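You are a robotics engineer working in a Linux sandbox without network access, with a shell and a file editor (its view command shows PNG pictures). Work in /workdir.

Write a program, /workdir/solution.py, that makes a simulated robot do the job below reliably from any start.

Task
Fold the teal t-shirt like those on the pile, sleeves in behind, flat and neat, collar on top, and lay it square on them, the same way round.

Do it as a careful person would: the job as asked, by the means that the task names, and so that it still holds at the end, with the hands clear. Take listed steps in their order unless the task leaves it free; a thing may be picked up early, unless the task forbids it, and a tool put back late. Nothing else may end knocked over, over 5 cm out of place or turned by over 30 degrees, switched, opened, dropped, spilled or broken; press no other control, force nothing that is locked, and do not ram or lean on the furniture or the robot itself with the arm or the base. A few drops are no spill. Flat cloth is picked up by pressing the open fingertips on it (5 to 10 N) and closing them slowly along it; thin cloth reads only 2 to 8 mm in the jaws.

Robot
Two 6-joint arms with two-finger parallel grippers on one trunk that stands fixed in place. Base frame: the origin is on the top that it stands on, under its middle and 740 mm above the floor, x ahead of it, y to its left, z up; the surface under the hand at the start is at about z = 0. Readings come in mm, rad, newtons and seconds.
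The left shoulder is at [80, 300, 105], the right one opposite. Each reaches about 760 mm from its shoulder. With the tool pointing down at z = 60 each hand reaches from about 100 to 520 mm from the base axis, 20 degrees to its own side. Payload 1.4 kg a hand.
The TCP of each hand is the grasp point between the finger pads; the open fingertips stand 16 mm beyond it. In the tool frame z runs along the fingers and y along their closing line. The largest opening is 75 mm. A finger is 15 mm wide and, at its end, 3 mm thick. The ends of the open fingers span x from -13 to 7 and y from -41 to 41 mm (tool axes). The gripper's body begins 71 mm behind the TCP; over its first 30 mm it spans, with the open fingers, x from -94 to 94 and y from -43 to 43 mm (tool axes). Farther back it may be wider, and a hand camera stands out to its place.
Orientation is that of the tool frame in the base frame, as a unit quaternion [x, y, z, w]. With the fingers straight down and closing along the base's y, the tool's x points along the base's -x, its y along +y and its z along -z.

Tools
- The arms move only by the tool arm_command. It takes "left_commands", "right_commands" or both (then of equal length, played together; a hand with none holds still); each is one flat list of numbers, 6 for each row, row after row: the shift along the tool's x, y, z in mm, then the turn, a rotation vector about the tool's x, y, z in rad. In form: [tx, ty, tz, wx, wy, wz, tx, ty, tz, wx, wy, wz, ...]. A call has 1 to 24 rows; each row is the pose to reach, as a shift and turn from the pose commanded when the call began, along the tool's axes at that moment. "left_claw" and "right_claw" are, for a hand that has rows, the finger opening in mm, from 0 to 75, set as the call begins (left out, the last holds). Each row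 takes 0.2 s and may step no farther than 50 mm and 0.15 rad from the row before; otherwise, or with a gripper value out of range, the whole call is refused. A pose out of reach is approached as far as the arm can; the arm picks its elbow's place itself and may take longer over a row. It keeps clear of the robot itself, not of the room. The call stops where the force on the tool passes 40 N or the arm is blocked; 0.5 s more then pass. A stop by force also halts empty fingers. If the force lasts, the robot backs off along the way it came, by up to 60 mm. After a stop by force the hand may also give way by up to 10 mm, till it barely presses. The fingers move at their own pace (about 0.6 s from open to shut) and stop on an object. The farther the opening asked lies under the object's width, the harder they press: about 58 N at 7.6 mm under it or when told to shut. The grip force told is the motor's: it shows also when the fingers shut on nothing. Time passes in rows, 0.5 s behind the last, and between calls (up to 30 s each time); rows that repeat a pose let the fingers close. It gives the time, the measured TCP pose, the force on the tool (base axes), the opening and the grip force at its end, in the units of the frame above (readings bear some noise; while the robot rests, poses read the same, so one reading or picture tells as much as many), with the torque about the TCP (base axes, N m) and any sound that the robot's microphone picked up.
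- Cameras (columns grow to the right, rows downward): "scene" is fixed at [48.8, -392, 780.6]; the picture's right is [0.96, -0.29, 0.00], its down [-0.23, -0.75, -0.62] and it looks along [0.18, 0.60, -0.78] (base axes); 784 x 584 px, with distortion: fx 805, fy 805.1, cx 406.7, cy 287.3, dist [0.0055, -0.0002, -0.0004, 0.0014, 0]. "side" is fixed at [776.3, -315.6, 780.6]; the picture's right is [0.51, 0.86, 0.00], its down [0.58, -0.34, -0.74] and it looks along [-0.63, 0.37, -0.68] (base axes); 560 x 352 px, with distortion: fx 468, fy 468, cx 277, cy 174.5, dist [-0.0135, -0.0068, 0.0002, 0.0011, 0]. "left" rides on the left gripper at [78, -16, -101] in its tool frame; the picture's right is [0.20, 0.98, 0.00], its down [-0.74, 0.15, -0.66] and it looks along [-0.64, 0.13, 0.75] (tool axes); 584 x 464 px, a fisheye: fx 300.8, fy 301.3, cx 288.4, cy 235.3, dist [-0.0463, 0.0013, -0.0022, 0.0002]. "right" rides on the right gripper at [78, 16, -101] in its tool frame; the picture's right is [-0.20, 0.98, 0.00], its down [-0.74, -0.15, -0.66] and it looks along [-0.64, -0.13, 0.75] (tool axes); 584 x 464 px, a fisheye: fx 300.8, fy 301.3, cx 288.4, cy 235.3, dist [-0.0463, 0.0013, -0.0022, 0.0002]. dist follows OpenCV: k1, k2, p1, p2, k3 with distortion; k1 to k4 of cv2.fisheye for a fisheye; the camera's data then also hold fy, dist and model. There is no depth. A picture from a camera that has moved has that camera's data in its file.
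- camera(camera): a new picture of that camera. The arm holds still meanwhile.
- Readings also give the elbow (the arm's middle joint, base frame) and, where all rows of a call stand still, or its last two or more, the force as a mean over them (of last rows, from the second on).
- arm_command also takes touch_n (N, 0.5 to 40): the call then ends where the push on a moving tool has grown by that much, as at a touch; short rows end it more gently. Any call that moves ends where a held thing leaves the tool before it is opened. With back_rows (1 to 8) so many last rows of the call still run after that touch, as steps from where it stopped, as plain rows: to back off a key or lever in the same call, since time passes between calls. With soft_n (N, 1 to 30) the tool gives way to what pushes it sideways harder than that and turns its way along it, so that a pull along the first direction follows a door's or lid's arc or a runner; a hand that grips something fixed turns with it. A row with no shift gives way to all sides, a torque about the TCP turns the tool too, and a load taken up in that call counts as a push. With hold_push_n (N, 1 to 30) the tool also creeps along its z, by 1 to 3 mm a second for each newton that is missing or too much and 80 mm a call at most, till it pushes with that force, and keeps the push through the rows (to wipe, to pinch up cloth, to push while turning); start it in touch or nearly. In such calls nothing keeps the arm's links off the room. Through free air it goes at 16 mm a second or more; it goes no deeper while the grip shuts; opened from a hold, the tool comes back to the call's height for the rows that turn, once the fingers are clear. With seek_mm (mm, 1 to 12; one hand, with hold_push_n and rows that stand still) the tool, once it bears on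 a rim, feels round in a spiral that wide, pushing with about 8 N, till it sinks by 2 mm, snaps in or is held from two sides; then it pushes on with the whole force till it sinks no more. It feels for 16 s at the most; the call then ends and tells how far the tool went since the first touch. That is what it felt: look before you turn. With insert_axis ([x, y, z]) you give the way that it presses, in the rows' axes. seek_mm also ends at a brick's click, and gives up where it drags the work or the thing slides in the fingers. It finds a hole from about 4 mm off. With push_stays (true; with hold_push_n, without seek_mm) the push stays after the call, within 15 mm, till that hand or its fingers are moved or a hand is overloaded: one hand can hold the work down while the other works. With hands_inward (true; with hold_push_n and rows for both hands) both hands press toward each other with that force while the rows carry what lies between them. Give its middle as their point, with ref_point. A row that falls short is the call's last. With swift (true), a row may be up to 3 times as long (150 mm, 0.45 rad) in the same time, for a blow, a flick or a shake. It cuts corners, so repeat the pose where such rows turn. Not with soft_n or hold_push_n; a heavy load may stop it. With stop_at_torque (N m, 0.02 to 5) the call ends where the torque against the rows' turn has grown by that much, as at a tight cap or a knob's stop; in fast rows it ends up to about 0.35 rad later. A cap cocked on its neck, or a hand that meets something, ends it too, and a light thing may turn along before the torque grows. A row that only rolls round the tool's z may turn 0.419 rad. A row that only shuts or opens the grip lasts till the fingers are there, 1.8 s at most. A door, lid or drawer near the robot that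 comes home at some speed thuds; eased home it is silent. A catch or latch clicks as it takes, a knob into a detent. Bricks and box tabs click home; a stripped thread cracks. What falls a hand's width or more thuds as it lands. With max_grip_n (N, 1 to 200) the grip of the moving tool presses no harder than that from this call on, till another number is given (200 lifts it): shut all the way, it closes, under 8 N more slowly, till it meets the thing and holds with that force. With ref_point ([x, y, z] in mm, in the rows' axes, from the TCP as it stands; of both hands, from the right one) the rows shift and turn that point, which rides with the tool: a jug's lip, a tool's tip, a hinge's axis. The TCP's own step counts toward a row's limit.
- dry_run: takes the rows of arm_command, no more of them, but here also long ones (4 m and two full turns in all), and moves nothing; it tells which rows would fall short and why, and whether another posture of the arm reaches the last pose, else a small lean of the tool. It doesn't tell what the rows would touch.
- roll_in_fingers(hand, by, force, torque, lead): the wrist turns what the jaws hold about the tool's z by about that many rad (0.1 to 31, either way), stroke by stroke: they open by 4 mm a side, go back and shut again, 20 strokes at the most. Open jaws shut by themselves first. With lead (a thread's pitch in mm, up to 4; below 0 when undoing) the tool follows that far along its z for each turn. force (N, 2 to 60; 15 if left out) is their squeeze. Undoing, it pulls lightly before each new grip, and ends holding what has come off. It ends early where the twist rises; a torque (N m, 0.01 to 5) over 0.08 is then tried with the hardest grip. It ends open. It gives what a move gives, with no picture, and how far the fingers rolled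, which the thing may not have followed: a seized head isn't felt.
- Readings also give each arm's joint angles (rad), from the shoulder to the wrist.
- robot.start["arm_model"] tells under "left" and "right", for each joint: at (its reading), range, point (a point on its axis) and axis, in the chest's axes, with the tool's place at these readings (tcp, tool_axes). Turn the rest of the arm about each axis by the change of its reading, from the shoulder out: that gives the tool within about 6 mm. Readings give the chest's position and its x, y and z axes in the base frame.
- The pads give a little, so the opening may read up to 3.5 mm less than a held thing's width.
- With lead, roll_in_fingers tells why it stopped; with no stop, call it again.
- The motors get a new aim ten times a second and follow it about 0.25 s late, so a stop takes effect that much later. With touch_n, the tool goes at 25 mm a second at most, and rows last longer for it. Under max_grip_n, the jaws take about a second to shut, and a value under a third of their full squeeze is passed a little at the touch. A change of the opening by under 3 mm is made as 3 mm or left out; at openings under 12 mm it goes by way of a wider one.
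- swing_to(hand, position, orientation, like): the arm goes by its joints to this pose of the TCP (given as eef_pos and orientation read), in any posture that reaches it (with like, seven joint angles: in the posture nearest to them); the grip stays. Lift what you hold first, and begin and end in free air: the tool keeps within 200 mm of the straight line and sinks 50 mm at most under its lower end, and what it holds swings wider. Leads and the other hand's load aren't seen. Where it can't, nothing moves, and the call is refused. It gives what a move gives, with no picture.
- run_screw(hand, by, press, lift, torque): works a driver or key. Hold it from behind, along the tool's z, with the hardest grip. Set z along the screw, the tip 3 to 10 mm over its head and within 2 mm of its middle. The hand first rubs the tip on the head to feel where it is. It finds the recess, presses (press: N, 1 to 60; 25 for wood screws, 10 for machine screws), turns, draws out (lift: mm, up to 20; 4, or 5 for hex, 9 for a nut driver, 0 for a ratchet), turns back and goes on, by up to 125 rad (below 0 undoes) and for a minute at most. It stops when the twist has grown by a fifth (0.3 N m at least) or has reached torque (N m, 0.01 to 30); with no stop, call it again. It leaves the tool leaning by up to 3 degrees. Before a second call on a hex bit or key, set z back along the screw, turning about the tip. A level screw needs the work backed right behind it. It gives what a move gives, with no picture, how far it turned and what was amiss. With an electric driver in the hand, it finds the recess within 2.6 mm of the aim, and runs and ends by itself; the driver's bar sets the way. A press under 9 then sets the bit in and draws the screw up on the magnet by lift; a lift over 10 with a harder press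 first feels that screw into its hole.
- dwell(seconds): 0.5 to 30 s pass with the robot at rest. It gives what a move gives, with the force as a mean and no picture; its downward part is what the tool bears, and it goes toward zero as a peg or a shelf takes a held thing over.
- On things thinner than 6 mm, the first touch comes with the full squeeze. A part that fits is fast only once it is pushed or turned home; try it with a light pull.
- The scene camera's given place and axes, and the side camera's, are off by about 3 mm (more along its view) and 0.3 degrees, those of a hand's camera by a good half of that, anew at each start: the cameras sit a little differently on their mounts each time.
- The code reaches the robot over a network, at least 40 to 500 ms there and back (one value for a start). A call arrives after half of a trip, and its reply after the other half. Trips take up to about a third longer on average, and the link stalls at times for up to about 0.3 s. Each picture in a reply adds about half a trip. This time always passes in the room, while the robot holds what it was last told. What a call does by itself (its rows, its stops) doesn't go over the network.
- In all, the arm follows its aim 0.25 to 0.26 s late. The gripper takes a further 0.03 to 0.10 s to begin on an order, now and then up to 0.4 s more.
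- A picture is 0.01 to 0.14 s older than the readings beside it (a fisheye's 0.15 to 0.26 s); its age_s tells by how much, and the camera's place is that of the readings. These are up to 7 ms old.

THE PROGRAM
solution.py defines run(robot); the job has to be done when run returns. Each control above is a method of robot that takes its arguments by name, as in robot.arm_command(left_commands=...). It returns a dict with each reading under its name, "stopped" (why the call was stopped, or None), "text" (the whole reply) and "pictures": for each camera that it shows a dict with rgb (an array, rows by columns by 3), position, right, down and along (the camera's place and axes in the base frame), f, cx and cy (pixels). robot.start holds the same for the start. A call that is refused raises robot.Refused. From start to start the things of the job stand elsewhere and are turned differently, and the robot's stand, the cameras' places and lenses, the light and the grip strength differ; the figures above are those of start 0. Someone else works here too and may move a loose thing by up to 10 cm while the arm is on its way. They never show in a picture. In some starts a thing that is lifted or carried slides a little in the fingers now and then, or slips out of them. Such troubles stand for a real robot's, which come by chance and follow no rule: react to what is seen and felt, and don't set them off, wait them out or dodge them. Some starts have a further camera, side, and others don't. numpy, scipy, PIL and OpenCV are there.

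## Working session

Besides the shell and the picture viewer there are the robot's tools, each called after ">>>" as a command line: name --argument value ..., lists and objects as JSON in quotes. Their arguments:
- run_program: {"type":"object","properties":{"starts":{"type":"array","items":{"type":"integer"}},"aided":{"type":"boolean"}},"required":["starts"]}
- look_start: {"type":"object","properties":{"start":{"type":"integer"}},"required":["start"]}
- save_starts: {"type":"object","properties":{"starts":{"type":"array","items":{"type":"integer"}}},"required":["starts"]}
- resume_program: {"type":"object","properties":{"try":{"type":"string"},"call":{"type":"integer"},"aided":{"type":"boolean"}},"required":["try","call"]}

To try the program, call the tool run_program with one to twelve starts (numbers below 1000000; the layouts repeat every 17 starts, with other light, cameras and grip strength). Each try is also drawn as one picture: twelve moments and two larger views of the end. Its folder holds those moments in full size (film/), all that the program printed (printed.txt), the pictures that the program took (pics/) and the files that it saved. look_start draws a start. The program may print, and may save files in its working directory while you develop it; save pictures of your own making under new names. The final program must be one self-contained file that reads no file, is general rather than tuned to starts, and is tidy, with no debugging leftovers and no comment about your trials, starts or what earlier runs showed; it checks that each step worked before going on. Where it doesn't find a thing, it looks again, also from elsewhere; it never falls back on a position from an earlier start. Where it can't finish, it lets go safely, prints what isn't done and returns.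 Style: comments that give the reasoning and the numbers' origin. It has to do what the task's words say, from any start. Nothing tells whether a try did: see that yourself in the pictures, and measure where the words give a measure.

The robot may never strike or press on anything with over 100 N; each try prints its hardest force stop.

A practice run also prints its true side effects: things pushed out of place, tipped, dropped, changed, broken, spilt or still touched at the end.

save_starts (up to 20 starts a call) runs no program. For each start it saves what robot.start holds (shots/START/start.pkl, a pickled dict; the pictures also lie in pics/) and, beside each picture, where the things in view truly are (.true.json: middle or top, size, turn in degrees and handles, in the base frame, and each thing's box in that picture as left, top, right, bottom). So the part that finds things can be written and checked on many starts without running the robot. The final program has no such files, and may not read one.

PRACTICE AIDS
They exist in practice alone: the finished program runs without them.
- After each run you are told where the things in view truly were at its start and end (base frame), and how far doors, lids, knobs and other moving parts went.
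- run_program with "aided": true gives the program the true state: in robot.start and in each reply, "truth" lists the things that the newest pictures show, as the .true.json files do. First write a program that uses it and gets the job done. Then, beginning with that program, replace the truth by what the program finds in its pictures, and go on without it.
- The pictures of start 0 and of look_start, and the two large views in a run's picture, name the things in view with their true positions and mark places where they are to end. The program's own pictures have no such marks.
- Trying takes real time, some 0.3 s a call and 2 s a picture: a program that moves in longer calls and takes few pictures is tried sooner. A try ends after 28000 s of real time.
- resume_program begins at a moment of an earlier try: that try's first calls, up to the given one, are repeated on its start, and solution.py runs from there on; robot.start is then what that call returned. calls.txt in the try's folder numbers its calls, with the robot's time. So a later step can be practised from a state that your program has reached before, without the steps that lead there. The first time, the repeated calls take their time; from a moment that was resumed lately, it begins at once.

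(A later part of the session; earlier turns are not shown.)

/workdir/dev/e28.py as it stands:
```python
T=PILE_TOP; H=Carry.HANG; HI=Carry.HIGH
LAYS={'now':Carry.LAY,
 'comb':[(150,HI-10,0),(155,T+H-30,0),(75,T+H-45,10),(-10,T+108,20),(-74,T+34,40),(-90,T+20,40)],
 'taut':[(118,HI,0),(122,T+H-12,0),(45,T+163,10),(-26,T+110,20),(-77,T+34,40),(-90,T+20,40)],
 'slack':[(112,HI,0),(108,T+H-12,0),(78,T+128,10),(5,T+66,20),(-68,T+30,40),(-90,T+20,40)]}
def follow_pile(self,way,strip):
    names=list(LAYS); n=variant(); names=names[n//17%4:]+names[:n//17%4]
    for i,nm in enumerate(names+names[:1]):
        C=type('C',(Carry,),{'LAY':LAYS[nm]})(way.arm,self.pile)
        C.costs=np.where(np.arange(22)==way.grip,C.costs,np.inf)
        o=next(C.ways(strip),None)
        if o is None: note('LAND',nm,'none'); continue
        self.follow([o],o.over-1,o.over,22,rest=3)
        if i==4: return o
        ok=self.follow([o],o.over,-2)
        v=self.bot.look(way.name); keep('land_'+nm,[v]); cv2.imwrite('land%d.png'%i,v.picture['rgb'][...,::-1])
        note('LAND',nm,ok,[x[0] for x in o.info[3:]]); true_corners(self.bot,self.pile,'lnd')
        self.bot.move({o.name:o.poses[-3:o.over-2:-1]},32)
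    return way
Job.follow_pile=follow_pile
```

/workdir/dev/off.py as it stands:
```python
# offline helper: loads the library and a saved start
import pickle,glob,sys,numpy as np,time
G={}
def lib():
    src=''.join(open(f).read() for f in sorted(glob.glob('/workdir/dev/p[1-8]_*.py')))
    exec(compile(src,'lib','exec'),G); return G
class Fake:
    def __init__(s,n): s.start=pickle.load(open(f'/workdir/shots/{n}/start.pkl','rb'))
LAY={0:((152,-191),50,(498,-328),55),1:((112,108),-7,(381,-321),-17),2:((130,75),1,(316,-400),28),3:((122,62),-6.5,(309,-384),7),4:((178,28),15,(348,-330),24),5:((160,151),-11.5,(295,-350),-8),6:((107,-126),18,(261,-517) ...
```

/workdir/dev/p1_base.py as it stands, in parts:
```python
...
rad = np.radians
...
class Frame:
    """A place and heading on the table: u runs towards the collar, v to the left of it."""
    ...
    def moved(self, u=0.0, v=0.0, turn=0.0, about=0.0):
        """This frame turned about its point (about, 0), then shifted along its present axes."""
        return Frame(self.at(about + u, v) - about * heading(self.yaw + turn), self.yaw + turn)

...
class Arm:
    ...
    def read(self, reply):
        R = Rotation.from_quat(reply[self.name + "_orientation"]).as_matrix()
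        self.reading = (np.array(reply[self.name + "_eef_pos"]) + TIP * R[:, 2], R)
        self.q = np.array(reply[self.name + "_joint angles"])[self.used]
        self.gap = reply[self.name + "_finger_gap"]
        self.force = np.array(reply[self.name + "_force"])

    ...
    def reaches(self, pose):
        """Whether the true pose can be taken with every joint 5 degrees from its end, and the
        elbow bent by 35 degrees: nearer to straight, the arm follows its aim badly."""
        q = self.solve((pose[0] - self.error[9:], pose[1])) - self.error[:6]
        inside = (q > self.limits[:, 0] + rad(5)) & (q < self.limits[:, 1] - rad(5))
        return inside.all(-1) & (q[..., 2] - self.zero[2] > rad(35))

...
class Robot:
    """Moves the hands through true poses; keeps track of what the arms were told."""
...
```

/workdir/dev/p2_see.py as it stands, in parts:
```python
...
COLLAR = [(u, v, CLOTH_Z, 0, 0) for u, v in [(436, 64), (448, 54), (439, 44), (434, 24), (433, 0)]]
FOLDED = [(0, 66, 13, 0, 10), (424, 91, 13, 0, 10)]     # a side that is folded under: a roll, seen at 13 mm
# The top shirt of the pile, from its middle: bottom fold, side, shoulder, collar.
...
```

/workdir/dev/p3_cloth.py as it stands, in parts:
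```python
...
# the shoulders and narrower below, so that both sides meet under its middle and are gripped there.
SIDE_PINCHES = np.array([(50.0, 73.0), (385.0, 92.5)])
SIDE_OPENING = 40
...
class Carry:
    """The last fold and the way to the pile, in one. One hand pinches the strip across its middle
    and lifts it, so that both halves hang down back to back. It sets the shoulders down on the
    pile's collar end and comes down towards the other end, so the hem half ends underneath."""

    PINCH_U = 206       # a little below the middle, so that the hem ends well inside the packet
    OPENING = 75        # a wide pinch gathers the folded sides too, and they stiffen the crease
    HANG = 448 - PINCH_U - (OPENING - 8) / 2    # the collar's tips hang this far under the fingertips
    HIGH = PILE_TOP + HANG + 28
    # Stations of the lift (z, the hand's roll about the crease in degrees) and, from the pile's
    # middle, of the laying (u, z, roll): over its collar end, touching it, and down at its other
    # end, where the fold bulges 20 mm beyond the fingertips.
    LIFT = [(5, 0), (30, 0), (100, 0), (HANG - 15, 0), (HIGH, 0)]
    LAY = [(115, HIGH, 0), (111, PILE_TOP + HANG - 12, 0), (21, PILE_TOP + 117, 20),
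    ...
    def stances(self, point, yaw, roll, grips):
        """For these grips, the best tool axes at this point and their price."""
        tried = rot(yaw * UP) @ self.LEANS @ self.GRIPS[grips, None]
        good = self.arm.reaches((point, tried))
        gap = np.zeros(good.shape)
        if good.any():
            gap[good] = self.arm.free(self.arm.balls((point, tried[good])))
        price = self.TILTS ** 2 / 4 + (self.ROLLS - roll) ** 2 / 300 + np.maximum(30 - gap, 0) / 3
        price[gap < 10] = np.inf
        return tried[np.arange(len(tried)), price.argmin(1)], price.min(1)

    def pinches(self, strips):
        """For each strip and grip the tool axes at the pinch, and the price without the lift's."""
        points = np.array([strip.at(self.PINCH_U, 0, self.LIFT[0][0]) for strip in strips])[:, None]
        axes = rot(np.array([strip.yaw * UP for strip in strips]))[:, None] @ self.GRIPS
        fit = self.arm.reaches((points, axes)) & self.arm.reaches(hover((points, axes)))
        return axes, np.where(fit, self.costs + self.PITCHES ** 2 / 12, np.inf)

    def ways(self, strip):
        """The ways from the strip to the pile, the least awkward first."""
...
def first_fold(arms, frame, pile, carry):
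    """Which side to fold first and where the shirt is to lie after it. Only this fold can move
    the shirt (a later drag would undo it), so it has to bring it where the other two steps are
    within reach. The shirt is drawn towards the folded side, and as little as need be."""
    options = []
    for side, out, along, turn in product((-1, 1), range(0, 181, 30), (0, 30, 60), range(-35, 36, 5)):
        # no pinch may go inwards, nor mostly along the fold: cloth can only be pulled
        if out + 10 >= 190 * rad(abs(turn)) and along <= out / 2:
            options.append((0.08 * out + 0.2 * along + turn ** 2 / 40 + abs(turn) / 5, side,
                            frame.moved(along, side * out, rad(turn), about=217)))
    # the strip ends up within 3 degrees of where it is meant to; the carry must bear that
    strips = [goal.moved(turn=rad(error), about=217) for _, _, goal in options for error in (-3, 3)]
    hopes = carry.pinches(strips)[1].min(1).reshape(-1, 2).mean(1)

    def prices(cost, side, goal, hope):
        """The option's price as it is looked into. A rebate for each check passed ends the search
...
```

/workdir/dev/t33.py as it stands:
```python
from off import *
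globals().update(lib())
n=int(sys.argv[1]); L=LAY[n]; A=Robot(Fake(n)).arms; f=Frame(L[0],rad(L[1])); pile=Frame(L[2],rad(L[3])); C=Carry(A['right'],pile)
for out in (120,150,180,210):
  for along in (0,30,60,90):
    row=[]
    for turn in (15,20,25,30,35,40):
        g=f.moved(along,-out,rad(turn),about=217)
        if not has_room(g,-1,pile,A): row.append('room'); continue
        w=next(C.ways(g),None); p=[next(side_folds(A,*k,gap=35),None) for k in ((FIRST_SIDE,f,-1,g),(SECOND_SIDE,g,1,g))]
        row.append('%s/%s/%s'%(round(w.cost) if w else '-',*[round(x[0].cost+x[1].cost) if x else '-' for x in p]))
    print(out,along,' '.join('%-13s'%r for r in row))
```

```bash
cd /workdir/dev; python3 - <<'E'
def sub(f,a,b):
    s=open(f).read(); assert s.count(a)==1,(f,a,s.count(a)); open(f,'w').write(s.replace(a,b))
sub('p1_base.py','''        inside = (q > self.limits[:, 0] + rad(5)) & (q < self.limits[:, 1] - rad(5))''','''        margin = rad([5, 5, 5, 5, 5, 2])
        inside = (q > self.limits[:, 0] + margin) & (q < self.limits[:, 1] - margin)''')
sub('p1_base.py','''with every joint 5 degrees from its end, and the
        elbow bent by 35 degrees: nearer to straight, the arm follows its aim badly."""''','''with the joints some degrees from their ends, and the
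        elbow bent by 35 degrees: nearer to straight, the arm follows its aim badly."""''')
sub('p3_cloth.py','[(50.0, 73.0), (385.0, 92.5)]','[(50.0, 72.5), (385.0, 88.0)]')
sub('p2_see.py','FOLDED = [(0, 66, 13, 0, 10), (424, 91, 13, 0, 10)]','FOLDED = [(0, 65, 13, 0, 10), (424, 87, 13, 0, 10)]')
sub('p3_cloth.py','self.costs + self.PITCHES ** 2 / 12','self.costs + self.PITCHES ** 2 / self.PP')
sub('p3_cloth.py','(self.ROLLS - roll) ** 2 / 300','(self.ROLLS - roll) ** 2 / self.RP')
sub('p3_cloth.py','''    PINCH_U = 206 ''','''    PP, RP = 12, 300
    PINCH_U = 206 ''')
sub('p3_cloth.py','(0, 30, 60), range(-35, 36, 5))','(0, 30, 60, 90), range(-35, 36, 5))')
sub('p3_cloth.py','along <= out / 2','along <= 0.6 * out')
E
cat > t34.py <<'E'
from off import *
globals().update(lib())
for n in (0,12,7,13,2,10):
    L=LAY[n]; A=Robot(Fake(n)).arms; f=Frame(L[0],rad(L[1])); pile=Frame(L[2],rad(L[3]))
    if n==13: f=f.moved(0,-90,rad(10),217)
    if n==2: f=f.moved(0,-90,rad(20),217)
    C=Carry(A['right'],pile)
    Carry.PP=200
    for w in sorted(C.ways(f),key=lambda w:w.grip): print(n,w.grip//11*2-1,C.PITCHES[w.grip],round(w.cost),' '.join('%d/%d'%x if x[1] else '%d'%x[0] for x in w.info))
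E
python3 t34.py; python3 t33.py 15 | head -8
```

```text
0 -1 -6 27 0 20 30 80 70 50 40 40
0 -1 0 20 0 20 30 70 60 40 40 40
0 -1 6 17 0 20 30 60 60 30 40 40
0 -1 12 16 0 20 30 60 50 20 40 40
0 -1 18 12 0 20 30 50 40 20 40 40
0 -1 24 14 0 20 30 50 40 20 40 40
0 -1 30 14 0 20 40 40 30 20 40 40
12 -1 -12 32 0 20 30 80 70 50/-5 30 30
12 -1 -6 18 0 20 30 60 60 40 40 40
12 -1 0 15 0 20 30 60 50 30 40 40
12 -1 6 11 0 20 30 50 40 20 40 40
12 -1 12 8 0 20 30 40 30 20 40 40
12 -1 18 9 0 20 30 40 30 20 40 40
12 -1 24 8 0 20 30 30 20 20 40 40
12 -1 30 9 0 20 30 30 10 20 40 40
7 -1 6 17 10 20 40 60 50 20 40 40
7 -1 12 12 10 20 40 50 30 20 40 40
7 -1 18 10 10 20 40 40 20 20 40 40
7 -1 24 10 10 20 40 30 20 20 40 40
13 -1 -6 149 10 20 40 80/-10 70/-10 20/-20 20/-10 20/-10
13 -1 0 57 10 20 40 80/-5 70/-5 30/-10 30/-5 0
13 -1 6 31 10 20 40 80 70 20/-5 30 30
13 -1 12 22 10 20 40 70 40/-5 20 40 40
13 -1 18 16 10 20 40 60 40 20 40 40
13 -1 24 14 10 20 40 50 30 20 40 40
13 -1 30 13 10 20 40 40 20 20 40 40
13 1 -30 172 10 20 40 80 80 80/-5 80/-20 80/-20
2 -1 -24 32 0 10 20 80 70 50/-5 30 40
2 -1 -18 18 0 10 30 60 50 50 40 40
2 -1 -12 12 0 10 30 50 40 30 30 30
2 -1 -6 12 0 20 30 50 40 20 30 20
2 -1 0 10 0 20 30 40 30 20 20 10
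2 -1 6 12 0 20 40 40 30 20 20 10
10 1 0 13 10 30 50 30 30 20 20 10
10 1 6 10 0 20 40 30 20 20 20 10
10 1 12 11 0 20 40 30 20 20 20 10
10 1 18 11 0 10 30 30 30 20 20 10
10 1 24 12 0 10 30 30 30 20 20 10
120 0 -/34/29       -/73/25       117/139/22    31/-/22       20/-/18       19/-/16      
120 30 -/45/35       -/101/35      45/-/32       20/-/27       19/-/23       19/-/22      
120 60 -/84/38       72/106/48     20/-/48       19/-/36       19/-/33       19/-/31      
120 90 118/83/66     31/110/70     19/130/52     19/-/52       19/-/46       19/-/43      
150 0 -/39/22       -/80/30       45/102/27     31/-/22       room          room         
150 30 -/60/34       72/98/37      31/-/37       19/-/34       19/-/27       19/-/23      
150 60 118/81/52     31/80/53      19/103/53     19/-/50       19/-/34       room         
150 90 45/63/68      20/72/73      room          room          room          room         
```

```bash
cd /workdir/dev; ls; cat mk.sh; wc -l p*.py e28.py
```

```text
base0.py
cal.pkl
cal.py
cal2.py
cam.py
e1.py
e10.py
e11.py
e12.py
e13.py
e14.py
e15.py
e16.py
e17.py
e18.py
e19.py
e2.py
e20.py
e21.py
e22.py
e23.py
e24.py
e25.py
e26.py
e27.py
e28.py
e3.py
e4.py
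e5.py
e6.py
e7.py
e8.py
e9.py
err7.pkl
fb.pkl
fit2.py
fit3.py
fitballs.py
kin.py
lay.py
mast.pkl
mk.sh
mock.py
ms.py
off.py
old
old_p1.txt
own.pkl
own.sh
p1_base.py
p2_see.py
p3_cloth.py
p4_job.py
p8_dev.py
ps.py
queue.json
rmock.py
rs.py
sheet.py
sheet_right.png
sheet_scene.png
sheet_side.png
sum.sh
t1.py
t10.py
t11.py
t12.py
t13.py
t14.py
t15.py
t16.py
t17.py
t18.py
t19.py
t2.py
t20.py
t21.py
t22.py
t23.py
t24.py
t25.py
t26.py
t27.py
t28.py
t29.py
t3.py
t30.py
t31.py
t32.py
t33.py
t34.py
t4.py
t5.py
t6.py
t7.py
t8.py
t9.py
tpl.py
v.png
v1.png
v2.png
# mk.sh NAME: development build with variants from NAME.py; mk.sh final: the clean program
cd /workdir
if [ "$1" = final ]; then cat dev/p[1-7]_*.py | grep -v '#dev' > solution.py; else cat dev/p[1-8]_*.py dev/$1.py > solution.py; fi
python3 -m py_compile solution.py && echo built; date
  358 p1_base.py
  294 p2_see.py
  216 p3_cloth.py
  291 p4_job.py
   31 p8_dev.py
    8 ps.py
   20 e28.py
 1218 total
```

```bash
cd /workdir/dev; cat p1_base.py
```

```text
from itertools import islice, product

import cv2
import numpy as np
from scipy.spatial import cKDTree
from scipy.spatial.transform import Rotation

HANDS = ("left", "right")
UP = np.array([0.0, 0.0, 1.0])
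TIP = 16.0          # the fingertips stand this far beyond the TCP (robot's data)
rad = np.radians


class GiveUp(Exception):
    """A step failed and can't be put right."""


# ---------------------------------------------------------------- geometry
# A pose is (point between the fingertips, tool axes as columns), in mm in the base frame.
# Most functions also take arrays of vectors or poses.

def rot(w):
    w = np.asarray(w, float)
    return Rotation.from_rotvec(w.reshape(-1, 3)).as_matrix().reshape(w.shape + (3,))


def rotvec(R):
    return Rotation.from_matrix(R.reshape(-1, 3, 3)).as_rotvec().reshape(R.shape[:-1])


def length(v):
    return np.linalg.norm(v, axis=-1)


def unit(v):
    return np.asarray(v, float) / length(v)[..., None]


def heading(yaw):
    return np.stack([np.cos(yaw), np.sin(yaw), np.zeros_like(yaw, float)], -1)


def bearing(v):
    return np.arctan2(v[..., 1], v[..., 0])


def wrap(a):
    return (a + np.pi) % (2 * np.pi) - np.pi


def tool(yaw, pitch=0.0, roll=0.0):
    """Fingers down with the hand's camera looking along yaw and the jaws closing across it;
    pitch swings the tips forward, roll swings them to the left."""
    return rot([0, 0, yaw]) @ rot([roll, 0, 0]) @ rot([0, -pitch, 0]) @ np.diag([-1.0, 1.0, -1.0])


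def between(a, b, t):
    return a[0] + (b[0] - a[0]) * t, a[1] @ rot(t * rotvec(a[1].T @ b[1]))


def raised(pose, z):
    return pose[0] + z * UP, pose[1]


class Frame:
    """A place and heading on the table: u runs towards the collar, v to the left of it."""

    def __init__(self, origin, yaw):
        self.origin = np.array([origin[0], origin[1], 0.0])
        self.yaw = float(wrap(yaw))
        self.u, self.v = heading(self.yaw), heading(self.yaw + np.pi / 2)

    def at(self, u, v, z=0.0):
        return self.origin + u * self.u + v * self.v + z * UP

    def local(self, points):
        d = np.asarray(points, float)[..., :2] - self.origin[:2]
        return np.stack([d @ self.u[:2], d @ self.v[:2]], -1)

    def moved(self, u=0.0, v=0.0, turn=0.0, about=0.0):
        """This frame turned about its point (about, 0), then shifted along its present axes."""
        return Frame(self.at(about + u, v) - about * heading(self.yaw + turn), self.yaw + turn)

    def __repr__(self):
        return "(%.0f, %.0f, %.1f deg)" % (*self.origin[:2], np.degrees(self.yaw))


# ---------------------------------------------------------------- arms

class Arm:
    """One arm's kinematics, and how its true pose differs from the one that it reads."""

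    # The error's parameters: six joint offsets (rad), the sag of joints 2 to 4 (rad per N m)
    # and a shift (mm). Means and spreads are those of a calibration against a known outline.
    ERROR_MEAN = np.array([0, -.02, .02, 0, 0, 0, .0023, -.003, .008, 0, 0, 0])
    ERROR_SPREAD = np.array([.012, .02, .03, .05, .04, .05, .001, .003, .004, 10, 6, 5])
    STIFFNESS = np.array([80, 80, 80, 30, 10, 10]) * 1e3    # N mm per rad, from pressing on the top
    # The arm as balls: link (upper arm, forearm, two of the wrist, hand), place along and across
    # it, radius. Fitted to where dry_run says that the arms would meet, to about 15 mm.
    BALLS = np.array([[0, 77, -7, 46], [0, 174, 4, 36], [0, 257, 18, 52], [1, 50, 40, 52], [1, 128, 36, 29],
                      [1, 186, 36, 29], [1, 267, -4, 43], [2, 68, 82, 28], [3, -17, -16, 26], [3, 37, -4, 26],
                      [4, -3, -15, 12], [4, -3, -63, 20], [4, -65, -125, 26], [4, 15, -130, 18], [4, 85, -130, 18]])

    def __init__(self, name, start):
        model = start["arm_model"][name]
        self.name, self.side = name, 1 if name == "left" else -1
        self.used = [i for i, a in enumerate(model["axis"]) if length(a) > 0.5]
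        chest = np.array(start["chest position"])
        self.q0 = np.array(model["at"])[self.used]
        self.limits = np.array(model["range"])[self.used]
        self.points = np.array(model["point"])[self.used] + chest
        self.axes = unit(np.array(model["axis"])[self.used])
        self.R0 = Rotation.from_matrix(np.array(model["tool_axes"]).T).as_matrix()
        self.tip0 = np.array(model["tcp"]) + chest + TIP * self.R0[:, 2]
        self.base = self.points[0] * [1, 1, 0]
        # the axes of the last two joints meet in the wrist point, which stays in the arm's plane
        wrist = self.points[5] + self.axes[5] * ((self.points[4] - self.points[5]) @ self.axes[5])
        self.wrist = self.R0.T @ (wrist - self.tip0)
        self.links = length(np.diff([*self.points[1:4], wrist], axis=0))
        self.shoulder = complex(np.hypot(*(self.points[1] - self.base)[:2]), self.points[1][2])
        self.zero = 0.0
        self.zero = self.q0 - self.solve((self.tip0, self.R0))
        self.error = self.ERROR_MEAN.copy()
        self.park = self.base + [230, self.side * 20, 150], tool(self.side * 0.09, 0.25)     # out of the way
        self.read(start)
        self.aim = self.reading         # the commanded pose, as the motors count

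    def read(self, reply):
        R = Rotation.from_quat(reply[self.name + "_orientation"]).as_matrix()
        self.reading = (np.array(reply[self.name + "_eef_pos"]) + TIP * R[:, 2], R)
        self.q = np.array(reply[self.name + "_joint angles"])[self.used]
        self.gap = reply[self.name + "_finger_gap"]
        self.force = np.array(reply[self.name + "_force"])

    def forward(self, q):
        """Tip, tool axes, and each joint's point and axis at these angles."""
        R, t = np.tile(np.eye(3), q.shape[:-1] + (1, 1)), 0.0
        points, axes = [], []
        for i in range(6):
            points.append(R @ self.points[i] + t)
            axes.append(R @ self.axes[i])
            R = R @ rot(self.axes[i] * (q[..., i, None] - self.q0[i]))
            t = points[i] - R @ self.points[i]
        return R @ self.tip0 + t, R @ self.R0, np.stack(points, -2), np.stack(axes, -2)

    def solve(self, pose):
        """Joint angles for a pose, with the elbow up. Places in the arm's plane are complex
        numbers, reach + i height."""
        tip, R = pose
        wrist = tip + R @ self.wrist
        azimuth = bearing(wrist - self.base)
        out, normal = heading(azimuth), heading(azimuth + np.pi / 2)
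        z = R[..., 2]
        hand = np.exp(1j * np.arctan2(z[..., 2], (z * out).sum(-1)))
        upper, fore, last = self.links
        joint = ((wrist - self.base) * out).sum(-1) + 1j * wrist[..., 2] - last * hand
        d = joint - self.shoulder
        bend = np.arccos(np.clip((abs(d) ** 2 - upper ** 2 - fore ** 2) / (2 * upper * fore), -1, 1))
        rise = np.angle(d) + np.angle(upper + fore * np.exp(1j * bend))
        hinge = out * -hand.imag[..., None] + UP * hand.real[..., None]      # the fifth joint's axis
        q = np.stack([-azimuth, -rise, bend, rise - bend - np.angle(hand),
                      np.arcsin(np.clip((z * normal).sum(-1), -1, 1)),
                      np.arctan2(-(hinge * R[..., 1]).sum(-1), -(hinge * R[..., 0]).sum(-1))], -1)
        q[..., [0, 4, 5]] *= self.side      # the right arm is the left one's mirror image
        return q + self.zero

    def error_map(self, q):
        """The linear map from the error's parameters to the hand's (shift at the origin, turn)."""
        tip, _, points, axes = self.forward(q)
        p, a = np.moveaxis(points, -2, 0), np.moveaxis(axes, -2, 0)
        # rough masses (kg) of upper arm, forearm, wrist and gripper, for the joints' loads
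        links = [((p[1] + p[2]) / 2, 1.4, 1), ((p[2] + p[3]) / 2, 1.0, 2), (p[4], 0.5, 3), ((p[5] + tip) / 2, 0.8, 5)]
        load = np.stack([sum(m * (np.cross(c - p[j], -9.8e-3 * UP) * a[j]).sum(-1) for c, m, on in links if on >= j)
                         for j in (1, 2, 3)], -1)
        screws = np.concatenate([np.cross(points, axes), axes], -1).swapaxes(-1, -2)
        shift = np.broadcast_to(np.eye(6)[:, :3], screws.shape[:-1] + (3,))
        return np.concatenate([screws, screws[..., 1:4] * load[..., None, :], shift], -1)

    def corrected(self, pose, q, sign=1):
        """A read pose made true (sign 1), or a true one as the motors would read it (-1)."""
        e = sign * self.error_map(q) @ self.error
        return pose[0] + e[..., :3] + np.cross(e[..., 3:], pose[0]), rot(e[..., 3:]) @ pose[1]

    @property
    def pose(self):
        return self.corrected(self.reading, self.q)

    def for_motors(self, pose):
        return self.corrected(pose, self.solve(pose), -1)

    def reaches(self, pose):
        """Whether the true pose can be taken with the joints some degrees from their ends, and the
        elbow bent by 35 degrees: nearer to straight, the arm follows its aim badly."""
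        q = self.solve((pose[0] - self.error[9:], pose[1])) - self.error[:6]
        margin = rad([5, 5, 5, 5, 5, 2])
        inside = (q > self.limits[:, 0] + margin) & (q < self.limits[:, 1] - margin)
        return inside.all(-1) & (q[..., 2] - self.zero[2] > rad(35))

    def leaned(self, points, plain):
        """The tool axes for a way, each leaning away from the arm's foot as little as its reach
        needs; the leans; and whether all is in reach. Plain may hold several sets of axes."""
        leans = rad(np.arange(0, 61, 6))
        hinge = unit(np.cross(points - self.base, UP))
        tried = rot(hinge[:, None] * leans[:, None]) @ plain[..., None, :, :]
        good = self.reaches((points[:, None], tried))
        need = leans[good.argmax(-1)]
        way = np.r_[0, np.cumsum(length(np.diff(points, axis=0)))]
        lean = (need[..., None, :] - abs(way - way[:, None]) * rad(0.25)).max(-1)     # a degree in 4 mm at most
        return rot(hinge * lean[..., None]) @ plain, lean, good.any(-1).all(-1)

    def eased(self, pose):
        return pose[0], self.leaned(pose[0][None], pose[1][None])[0][0]

    def balls(self, aim):
        """The middles of the arm's balls at an aim: as the motors count, and as they truly lie."""
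        q = self.solve(aim)
        tip, R, points, axes = self.forward(q)
        joints = [points[..., 1, :], points[..., 2, :], points[..., 3, :], tip + R @ self.wrist]
        links = [(a, unit(b - a), np.cross(unit(b - a), axes[..., 1, :])) for a, b in zip(joints, joints[1:])]
        links += [(joints[3], R[..., 2], links[2][2]), (tip, R[..., 0], R[..., 2])]
        read = np.stack([links[k][0] + x * links[k][1] + y * links[k][2] for k, x, y, _ in self.BALLS], -2)
        e = (self.error_map(q) @ self.error)[..., None, :]
        off = e[..., :3] + np.cross(e[..., 3:], read)
        return np.stack([read, read + off * np.minimum(self.BALLS[:, :1] + 1, 3) / 3], -3)

    def free(self, balls):
        """The least gap from balls to the mast, which leans back by 0.3 above its foot, and from
        the hand to that foot, the arm's own foot and its upper arm. Radii are fitted like the balls."""
        x, y, z = np.moveaxis(balls, -1, 0)
        mast = np.hypot(x + 0.3 * np.maximum(z - 80, 0), y) - self.BALLS[:, 3] - 35
        body = balls[..., 11:13, :].mean(-2, keepdims=True)
        feet = [length(body - p) - radius for p, radius in ((47 * UP, 120), (self.base + 72 * UP, 140))]
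        own = [length(balls[..., -5:, :] - p) - self.BALLS[-5:, 3] - 65
               for p in (self.base + 45 * UP, self.points[1], balls[..., :1, :], balls[..., 1:2, :])]
        return np.concatenate([mast, *feet, *own], -1).min((-1, -2))

    def pressing(self, pose, newtons):
        """The aim that makes the soft joints press straight down while the hand is at that pose."""
        tip, R = self.for_motors(pose)
        _, _, points, axes = self.forward(self.solve((tip, R)))
        J = np.cross(axes, tip - points)
        dq = J @ (-newtons * UP) / self.STIFFNESS
        return tip + dq @ J, rot(dq @ axes) @ R


def apart(a, b):
    """The least gap between both arms' balls."""
    radii = Arm.BALLS[:, 3]
    return (length(a[..., :, None, :] - b[..., None, :, :]) - radii[:, None] - radii).min((-1, -2, -3))


class Robot:
    """Moves the hands through true poses; keeps track of what the arms were told."""

    def __init__(self, robot):
        self.robot = robot
        self.arms = {h: Arm(h, robot.start) for h in HANDS}
        # how far each fixed camera is shifted and turned from where it is said to be
        self.mounts = {c: np.zeros(6) for c in robot.start["pictures"] if c not in HANDS}
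        self.reply = robot.start

    def commands(self, aims):
        call = {}
        for h, rows in aims.items():
            tip, R = self.arms[h].aim
            call[h + "_commands"] = [float(x) for p, Q in rows
                                     for x in (*(R.T @ (p - TIP * Q[:, 2] - tip + TIP * R[:, 2])), *rotvec(R.T @ Q))]
        return call

    def play(self, aims, claws=None, **options):
        """Run rows of aims (as the motors count). True if all were run to their end."""
        for first in range(0, len(next(iter(aims.values()))), 24):
            part = {h: rows[first:first + 24] for h, rows in aims.items()}
            jaws = {h + "_claw": float(claws[h]) for h in part if claws and h in claws and first == 0}
            self.reply = self.robot.arm_command(**self.commands(part), **jaws, **options)
            whole = not self.reply["stopped"] and "out of reach" not in self.reply["text"]
            for h, arm in self.arms.items():
                arm.read(self.reply)
                if h in part:
                    arm.aim = part[h][-1] if whole else arm.reading
            if not whole:
                note("cut short:", self.reply["stopped"], [l for l in self.reply["text"].split("\n") if "reach" in l])  #dev
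                return False
        return True

    def rows(self, ways, step):
        """Straight rows through each hand's true waypoints, the hands keeping in step."""
        aims = {h: [self.arms[h].aim] + [self.arms[h].for_motors(pose) for pose in way] for h, way in ways.items()}
        rows = {h: [] for h in ways}
        for k in range(len(next(iter(ways.values())))):
            legs = {h: aims[h][k:k + 2] for h in ways}
            n = max(int(np.ceil(max(length(b[0] - a[0]) / step, length(rotvec(a[1].T @ b[1])) / 0.14, 1e-3)))
                    for a, b in legs.values())
            for h, (a, b) in legs.items():
                rows[h] += [between(a, b, (i + 1) / n) for i in range(n)]
        return rows

    def move(self, ways, step=40.0, claws=None, rest=0, **options):
        rows = self.rows(ways, step)
        return self.play({h: r + r[-1:] * rest for h, r in rows.items()}, claws, **options)

    def hold(self, hands, claws):
        return self.play({h: [self.arms[h].aim] for h in hands}, claws)

    def sweep(self, legs):
        """Rows that take each hand by its joints from one aim to another: in reach throughout."""
        ends = {h: [self.arms[h].solve(aim) for aim in leg] for h, leg in legs.items()}
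        ways = {h: self.arms[h].forward(np.linspace(*ends[h], 41))[:2] for h in legs}
        n = int(max(max(length(np.diff(tips - TIP * R[..., 2], axis=0)).max() / 47,
                        length(rotvec(R[1:] @ R[:-1].swapaxes(1, 2))).max() / 0.14)
                    for tips, R in ways.values()) * 40) + 1
        return {h: list(zip(*self.arms[h].forward(np.linspace(*ends[h], n + 1)[1:-1])[:2])) + [legs[h][1]]
                if n > 1 else [legs[h][1]] for h in legs}

    def room(self, rows):
        """The least gap that rows leave between the arms, to the mast, and over cloth and pile."""
        balls = []
        for h, arm in self.arms.items():
            tips, turns = zip(*rows.get(h, [arm.aim]))
            balls.append(arm.balls((np.array(tips), np.array(turns))))
        low = min(min(p[2] for p, _ in way) - min(way[0][0][2], way[-1][0][2], 90) + 15 for way in rows.values())
        return min(apart(*balls).min(), low, *(arm.free(b).min() for arm, b in zip(self.arms.values(), balls)))

    def travel(self, goals, claws=None):
        """Take empty hands to true poses, straight or with one or both first drawing back."""
        now = {h: self.arms[h].aim for h in goals}
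        aims = {h: self.arms[h].for_motors(pose) for h, pose in goals.items()}
        back = {h: self.arms[h].for_motors(self.arms[h].park) for h in goals}
        high = {h: self.arms[h].eased(raised(between(now[h], aims[h], 0.5), 70)) for h in goals}
        vias = [[], [high], *([{**now, h: back[h]}, {**aims, h: back[h]}] for h in goals), [back]]
        if not all(self.arms[h].reaches(high[h]) for h in goals):
            del vias[1]
        best = (-np.inf, None)
        for via in vias:
            stops = [now, *via, aims]
            legs = [self.sweep({h: (a[h], b[h]) for h in goals}) for a, b in zip(stops, stops[1:])]
            rows = {h: [row for leg in legs for row in leg[h]] for h in goals}
            gap = self.room(rows)
            if gap > best[0]:
                best = (gap, rows)
            if gap > min(15, self.room({h: [aims[h]] for h in goals}) - 2, self.room({h: [now[h]] for h in goals}) - 2):
                break
        whole = self.play(best[1], claws)
        self.settle(goals)
        return whole

    def settle(self, hands):
        """In free air a lasting gap between aim and reading is sag or lost count: take it over."""
        for h in hands:
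            arm = self.arms[h]
            arm.aim = between(arm.aim, arm.reading, 0.5)

    def look(self, camera):
        reply = self.robot.camera(camera=camera)
        self.seen = reply.get("truth")  #dev
        view = View(reply["pictures"][camera], self.arms.get(camera))
        view.own += self.mounts.get(camera, 0)
        return view
```

```bash
cd /workdir/dev; cat p3_cloth.py
```

```text
# ---------------------------------------------------------------- planning

def dense(corners, step):
    """Points along a polygonal way; its first three coordinates measure the step."""
    corners = np.array(corners, float)
    legs = [np.linspace(a, b, int(length((b - a)[:3]) / step) + 2)[1:] for a, b in zip(corners, corners[1:])]
    return np.vstack([corners[:1], *legs])


def hover(pose):
    """The pose from which a hand comes down to this one: 55 mm back, partly along its fingers."""
    return pose[0] - 35 * pose[1][..., 2] + 20 * UP, pose[1]


class Way:
    """One hand's poses from a pinch to its letting go (the last two draw it out), and how
    awkward they are."""

    def __init__(self, arm, points, axes, cost):
        self.arm, self.name, self.poses, self.cost = arm, arm.name, list(zip(points, axes)), cost


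# A side is folded under like this. Both hands pinch the line where the fold is to run, and lift
# it till the side hangs free, going towards the shirt's middle so that the rest is not dragged.
# They then come down outwards, so that the side trails and the body comes to lie over it.
# Rows: the hem hand's way outwards and its height, the same for the shoulder hand (which has the
# sleeve's length to lift), and the share made so far of any shift of the whole shirt.
SIDE_START = [(0, 3, 0, 3, 0), (0, 28, 0, 28, 0)]
SIDE_END = [(-55, 34, -60, 42, 0.1), (-20, 20, -20, 22, 0.95), (0, 8, 0, 8, 1)]
FIRST_SIDE = SIDE_START + [(-148, 118, -205, 175, 0), (-138, 100, -190, 148, 0), (-105, 82, -140, 125, 0)] + SIDE_END
SECOND_SIDE = SIDE_START + [(-135, 105, -175, 152, 0), (-95, 95, -135, 138, 0), (-42, 42, -55, 58, 0),
                            (-15, 18, -15, 20, 0), (0, 8, 0, 8, 0)]
# The hem hand's and the shoulder hand's pinch (u, v). They leave the strip as wide as the pile at
# the shoulders and narrower below, so that both sides meet under its middle and are gripped there.
SIDE_PINCHES = np.array([(50.0, 72.5), (385.0, 88.0)])
SIDE_OPENING = 40


def side_tracks(profile, frame, side, goal, pinches):
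    """Both hands' tracks and turns for folding one side under while the shirt moves to the goal."""
    hem, shoulder = (frame.at(u, side * v) for u, v in pinches)
    middle, half, out = (hem + shoulder) / 2, (shoulder - hem) / 2, side * frame.v
    shift, turn = goal.at(*frame.local(middle)) - middle, wrap(goal.yaw - frame.yaw)
    far = length(shift) + abs(turn) * 200 + 1e-3
    way = dense([(s, share * far, z, s0, z0) for s0, z0, s, z, share in profile], 28)
    s, share, z, s0, z0 = way.T[..., None] / np.array([1, far, 1, 1, 1])[:, None, None]
    # the hem hand closes in as the other rises above it: the cloth between them can't stretch
    span = np.sqrt((2 * length(half)) ** 2 - (s - s0) ** 2 - (z - z0) ** 2)
    turns = share * turn * UP
    tracks = [middle + share * shift + (rot(turns) @ p[..., None])[..., 0]
              for p in (s0 * out + z0 * UP + half - span * unit(half), s * out + z * UP + half)]
    tracks = [np.vstack([t, t[-1] + 15 * UP, t[-1] + 55 * UP]) for t in tracks]
    return tracks, bearing(half), np.vstack([turns, turns[-1], turns[-1]])


def side_ways(arm, points, line, turns):
    """The ways in which a hand can pinch at the first point, with the jaws closing across the
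    line, and then follow the points while it makes these turns. Upright and square is best."""
    options = [(line + flip + rad(skew), rad(pitch), 2 * abs(skew) + pitch ** 2 / (50 if pitch > 0 else 20))
               for flip in (0, np.pi) for skew in (0, -10, 10, -20, 20) for pitch in (-20, -10, 0, 10, 20, 28, 36, 44)]
    grips = np.array([tool(yaw, pitch) for yaw, pitch, _ in options])
    costs = np.array([o[2] for o in options])
    fit = arm.reaches((points[0], grips)) & arm.reaches(hover((points[0], grips)))
    if not fit.any():
        return []
    axes, lean, whole = arm.leaned(points, rot(turns) @ grips[fit][:, None])
    axes[:, 0] = grips[fit]
    aims = arm.for_motors((points[::2], axes[:, ::2]))
    balls = arm.balls(aims)
    twist = abs(arm.solve(aims)[..., 5]).max(-1)
    costs = costs[fit] + np.degrees(lean[:, 0] + lean[:, -1] / 2 + lean.max(-1) / 4 + twist / 20)
    good = whole & (arm.free(balls).min(-1) > 10)
    return [(Way(arm, points, a, c), b) for a, b, c in zip(axes[good], balls[good], costs[good])]


def side_folds(arms, profile, frame, side, goal, pinches=SIDE_PINCHES, gap=30):
    """Pairs of ways for a side fold that keep the arms apart, the least awkward first."""
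    tracks, line, turns = side_tracks(profile, frame, side, goal, pinches)
    both = []
    for hands in (HANDS, HANDS[::-1]):
        first = side_ways(arms[hands[0]], tracks[0], line, turns)
        second = side_ways(arms[hands[1]], tracks[1], line, turns) if first else []
        both += [(a, b) for a in first for b in second]
    for (a, a_balls), (b, b_balls) in sorted(both, key=lambda pair: pair[0][0].cost + pair[1][0].cost):
        if apart(a_balls[0], b_balls[0]) > gap and apart(a_balls, b_balls).min() > gap:
            yield a, b


class Carry:
    """The last fold and the way to the pile, in one. One hand pinches the strip across its middle
    and lifts it, so that both halves hang down back to back. It sets the shoulders down on the
    pile's collar end and comes down towards the other end, so the hem half ends underneath."""

    PP, RP = 12, 300
    PINCH_U = 206       # a little below the middle, so that the hem ends well inside the packet
    OPENING = 75        # a wide pinch gathers the folded sides too, and they stiffen the crease
    HANG = 448 - PINCH_U - (OPENING - 8) / 2    # the collar's tips hang this far under the fingertips
    HIGH = PILE_TOP + HANG + 28
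    # Stations of the lift (z, the hand's roll about the crease in degrees) and, from the pile's
    # middle, of the laying (u, z, roll): over its collar end, touching it, and down at its other
    # end, where the fold bulges 20 mm beyond the fingertips.
    LIFT = [(5, 0), (30, 0), (100, 0), (HANG - 15, 0), (HIGH, 0)]
    LAY = [(115, HIGH, 0), (111, PILE_TOP + HANG - 12, 0), (21, PILE_TOP + 117, 20),
           (-70, PILE_TOP + 34, 40), (-90, PILE_TOP + 20, 40)]
    # The jaws close exactly along the strip, else the halves would hang askew. That leaves the
    # hand's two ways round, and its pitch to either side.
    PITCHES = np.tile(np.arange(-30, 31, 6), 2)
    GRIPS = np.array([tool(yaw, pitch) for yaw, pitch in zip(rad(np.repeat([-90, 90], 11)), rad(PITCHES))])
    # Where it has to, the hand takes another roll, and at a high price tilts the crease.
    ROLLS, TILTS = (a.ravel() for a in np.meshgrid(np.arange(-20, 81, 10), [0, -5, 5, -10, 10, -20, 20]))
    LEANS = rot(-rad(ROLLS)[:, None] * [0, 1, 0]) @ rot(rad(TILTS)[:, None] * [1, 0, 0])

    def __init__(self, arm, pile):
        self.arm = arm
        self.points = [pile.at(u, 0, z) for u, z, _ in self.LAY]
        every = np.arange(len(self.GRIPS))
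        self.axes, costs = zip(*(self.stances(p, pile.yaw, roll, every) for p, (_, _, roll) in zip(self.points, self.LAY)))
        self.costs = sum(costs) * 0.6

    def stances(self, point, yaw, roll, grips):
        """For these grips, the best tool axes at this point and their price."""
        tried = rot(yaw * UP) @ self.LEANS @ self.GRIPS[grips, None]
        good = self.arm.reaches((point, tried))
        gap = np.zeros(good.shape)
        if good.any():
            gap[good] = self.arm.free(self.arm.balls((point, tried[good])))
        price = self.TILTS ** 2 / 4 + (self.ROLLS - roll) ** 2 / self.RP + np.maximum(30 - gap, 0) / 3
        price[gap < 10] = np.inf
        return tried[np.arange(len(tried)), price.argmin(1)], price.min(1)

    def pinches(self, strips):
        """For each strip and grip the tool axes at the pinch, and the price without the lift's."""
        points = np.array([strip.at(self.PINCH_U, 0, self.LIFT[0][0]) for strip in strips])[:, None]
        axes = rot(np.array([strip.yaw * UP for strip in strips]))[:, None] @ self.GRIPS
        fit = self.arm.reaches((points, axes)) & self.arm.reaches(hover((points, axes)))
        return axes, np.where(fit, self.costs + self.PITCHES ** 2 / self.PP, np.inf)

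    def ways(self, strip):
        """The ways from the strip to the pile, the least awkward first."""
        arm, ((first,), (costs,)) = self.arm, self.pinches([strip])
        grips = np.argsort(costs)[:min(np.isfinite(costs).sum(), 8)]
        if len(grips) == 0:
            return
        points = [strip.at(self.PINCH_U, 0, z) for z, _ in self.LIFT]
        axes, prices = zip(*(self.stances(p, strip.yaw, roll, grips) for p, (_, roll) in zip(points[2:], self.LIFT[2:])))
        stations = np.stack([first[grips], first[grips], *axes, *(a[grips] for a in self.axes)], 1)
        costs = costs[grips] + sum(prices) * 0.6
        track = dense(np.c_[points + self.points, np.arange(stations.shape[1])], 30)
        k = np.minimum(track[:, 3].astype(int), stations.shape[1] - 2)
        for i in np.argsort(costs)[:np.isfinite(costs).sum()]:
            A = stations[i]
            turns = (track[:, 3] - k)[:, None] * rotvec(A[k].swapaxes(1, 2) @ A[k + 1])
            R, _, whole = arm.leaned(track[:, :3], A[k] @ rot(turns))
            # The pads grip 3 mm off the tool's axis (robot's data) and some 22 mm above the
            # fingertips. That point is to be over the strip's middle, also with a pitched hand.
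            aside = [6, 0, 0] + A[0].T @ (22 * A[0][:, 2] * [1, 1, 0])
            tips, back = track[:, :3] + R @ aside, -R[-1, :, 2]
            out = [arm.eased((tips[-1] + d, R[-1])) for d in (20 * back, 45 * back + 20 * UP)]
            poses = np.vstack([tips, [p for p, _ in out]]), np.concatenate([R, [Q for _, Q in out]])
            smooth = abs(np.diff(arm.solve(poses), axis=0)).max() < 0.7
            if whole and smooth and arm.reaches(poses).all() and arm.free(arm.balls(poses)).min() > 5:
                way = Way(arm, *poses, costs[i])
                way.grip = grips[i]
                way.lifted, way.over = (int(np.argmax(track[:, 3] > len(points) - j - 1e-6)) + 1 for j in (1, 0))
                way.info = [(round(np.degrees(np.arctan2(M[0, 2], M[2, 2])) * -1), round(np.degrees(np.arcsin(-M[1, 2])))) for M in [rot(-(strip.yaw if j < len(points) else bearing(self.points[0] - self.points[-1])) * UP) @ A[j] @ self.GRIPS[grips[i]].T for j in range(2, len(A))]]  #dev
                yield way


def has_room(frame, side, pile, arms):
    """Whether the shirt, with that side folded, would lie clear of the pile and the robot."""
    rim = shirt_outline([side]).points[::15, :2]
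    points = frame.origin + rim @ [frame.u, frame.v]
    # the mast's foot has a radius of 50 mm; an arm's foot is a plate of 70 by 190 mm
    boxes = [(pile.local(points), PILE_SIZE / 2, 30), (points[:, :2], 0, 65)]
    boxes += [((points - arm.base)[:, :2], [35, 95], 15) for arm in arms.values()]
    return all(length(np.maximum(abs(p) - half, 0)).min() > gap for p, half, gap in boxes)


def first_fold(arms, frame, pile, carry):
    """Which side to fold first and where the shirt is to lie after it. Only this fold can move
    the shirt (a later drag would undo it), so it has to bring it where the other two steps are
    within reach. The shirt is drawn towards the folded side, and as little as need be."""
    options = []
    for side, out, along, turn in product((-1, 1), range(0, 181, 30), (0, 30, 60, 90), range(-35, 36, 5)):
        # no pinch may go inwards, nor mostly along the fold: cloth can only be pulled
        if out + 10 >= 190 * rad(abs(turn)) and along <= 0.6 * out:
            options.append((0.08 * out + 0.2 * along + turn ** 2 / 40 + abs(turn) / 5, side,
                            frame.moved(along, side * out, rad(turn), about=217)))
    # the strip ends up within 3 degrees of where it is meant to; the carry must bear that
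    strips = [goal.moved(turn=rad(error), about=217) for _, _, goal in options for error in (-3, 3)]
    hopes = carry.pinches(strips)[1].min(1).reshape(-1, 2).mean(1)

    def prices(cost, side, goal, hope):
        """The option's price as it is looked into. A rebate for each check passed ends the search
        at a good option; proving it the best would take long."""
        yield cost + hope
        if cost > 0 and not has_room(goal, side, pile, arms):
            yield np.inf
        way = next(carry.ways(goal), None)
        cost += max(way.cost, hope) - 4 if way else np.inf
        for fold in ((SECOND_SIDE, goal, -side, goal), (FIRST_SIDE, frame, side, goal)):
            yield cost
            plan = next(side_folds(arms, *fold, gap=35), None)
            cost += (plan[0].cost + plan[1].cost) / 8 - 4 if plan else np.inf
        yield cost

    searches = [prices(*option, hope) for option, hope in zip(options, hopes)]
    costs = np.array([next(search) for search in searches])
    while np.isfinite(costs.min()):
        best = costs.argmin()
        costs[best] = next(searches[best], -1)
        if costs[best] < 0:
            return options[best][1:]
    raise GiveUp("the arms can't reach both the shirt and the pile as the folds need")
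```

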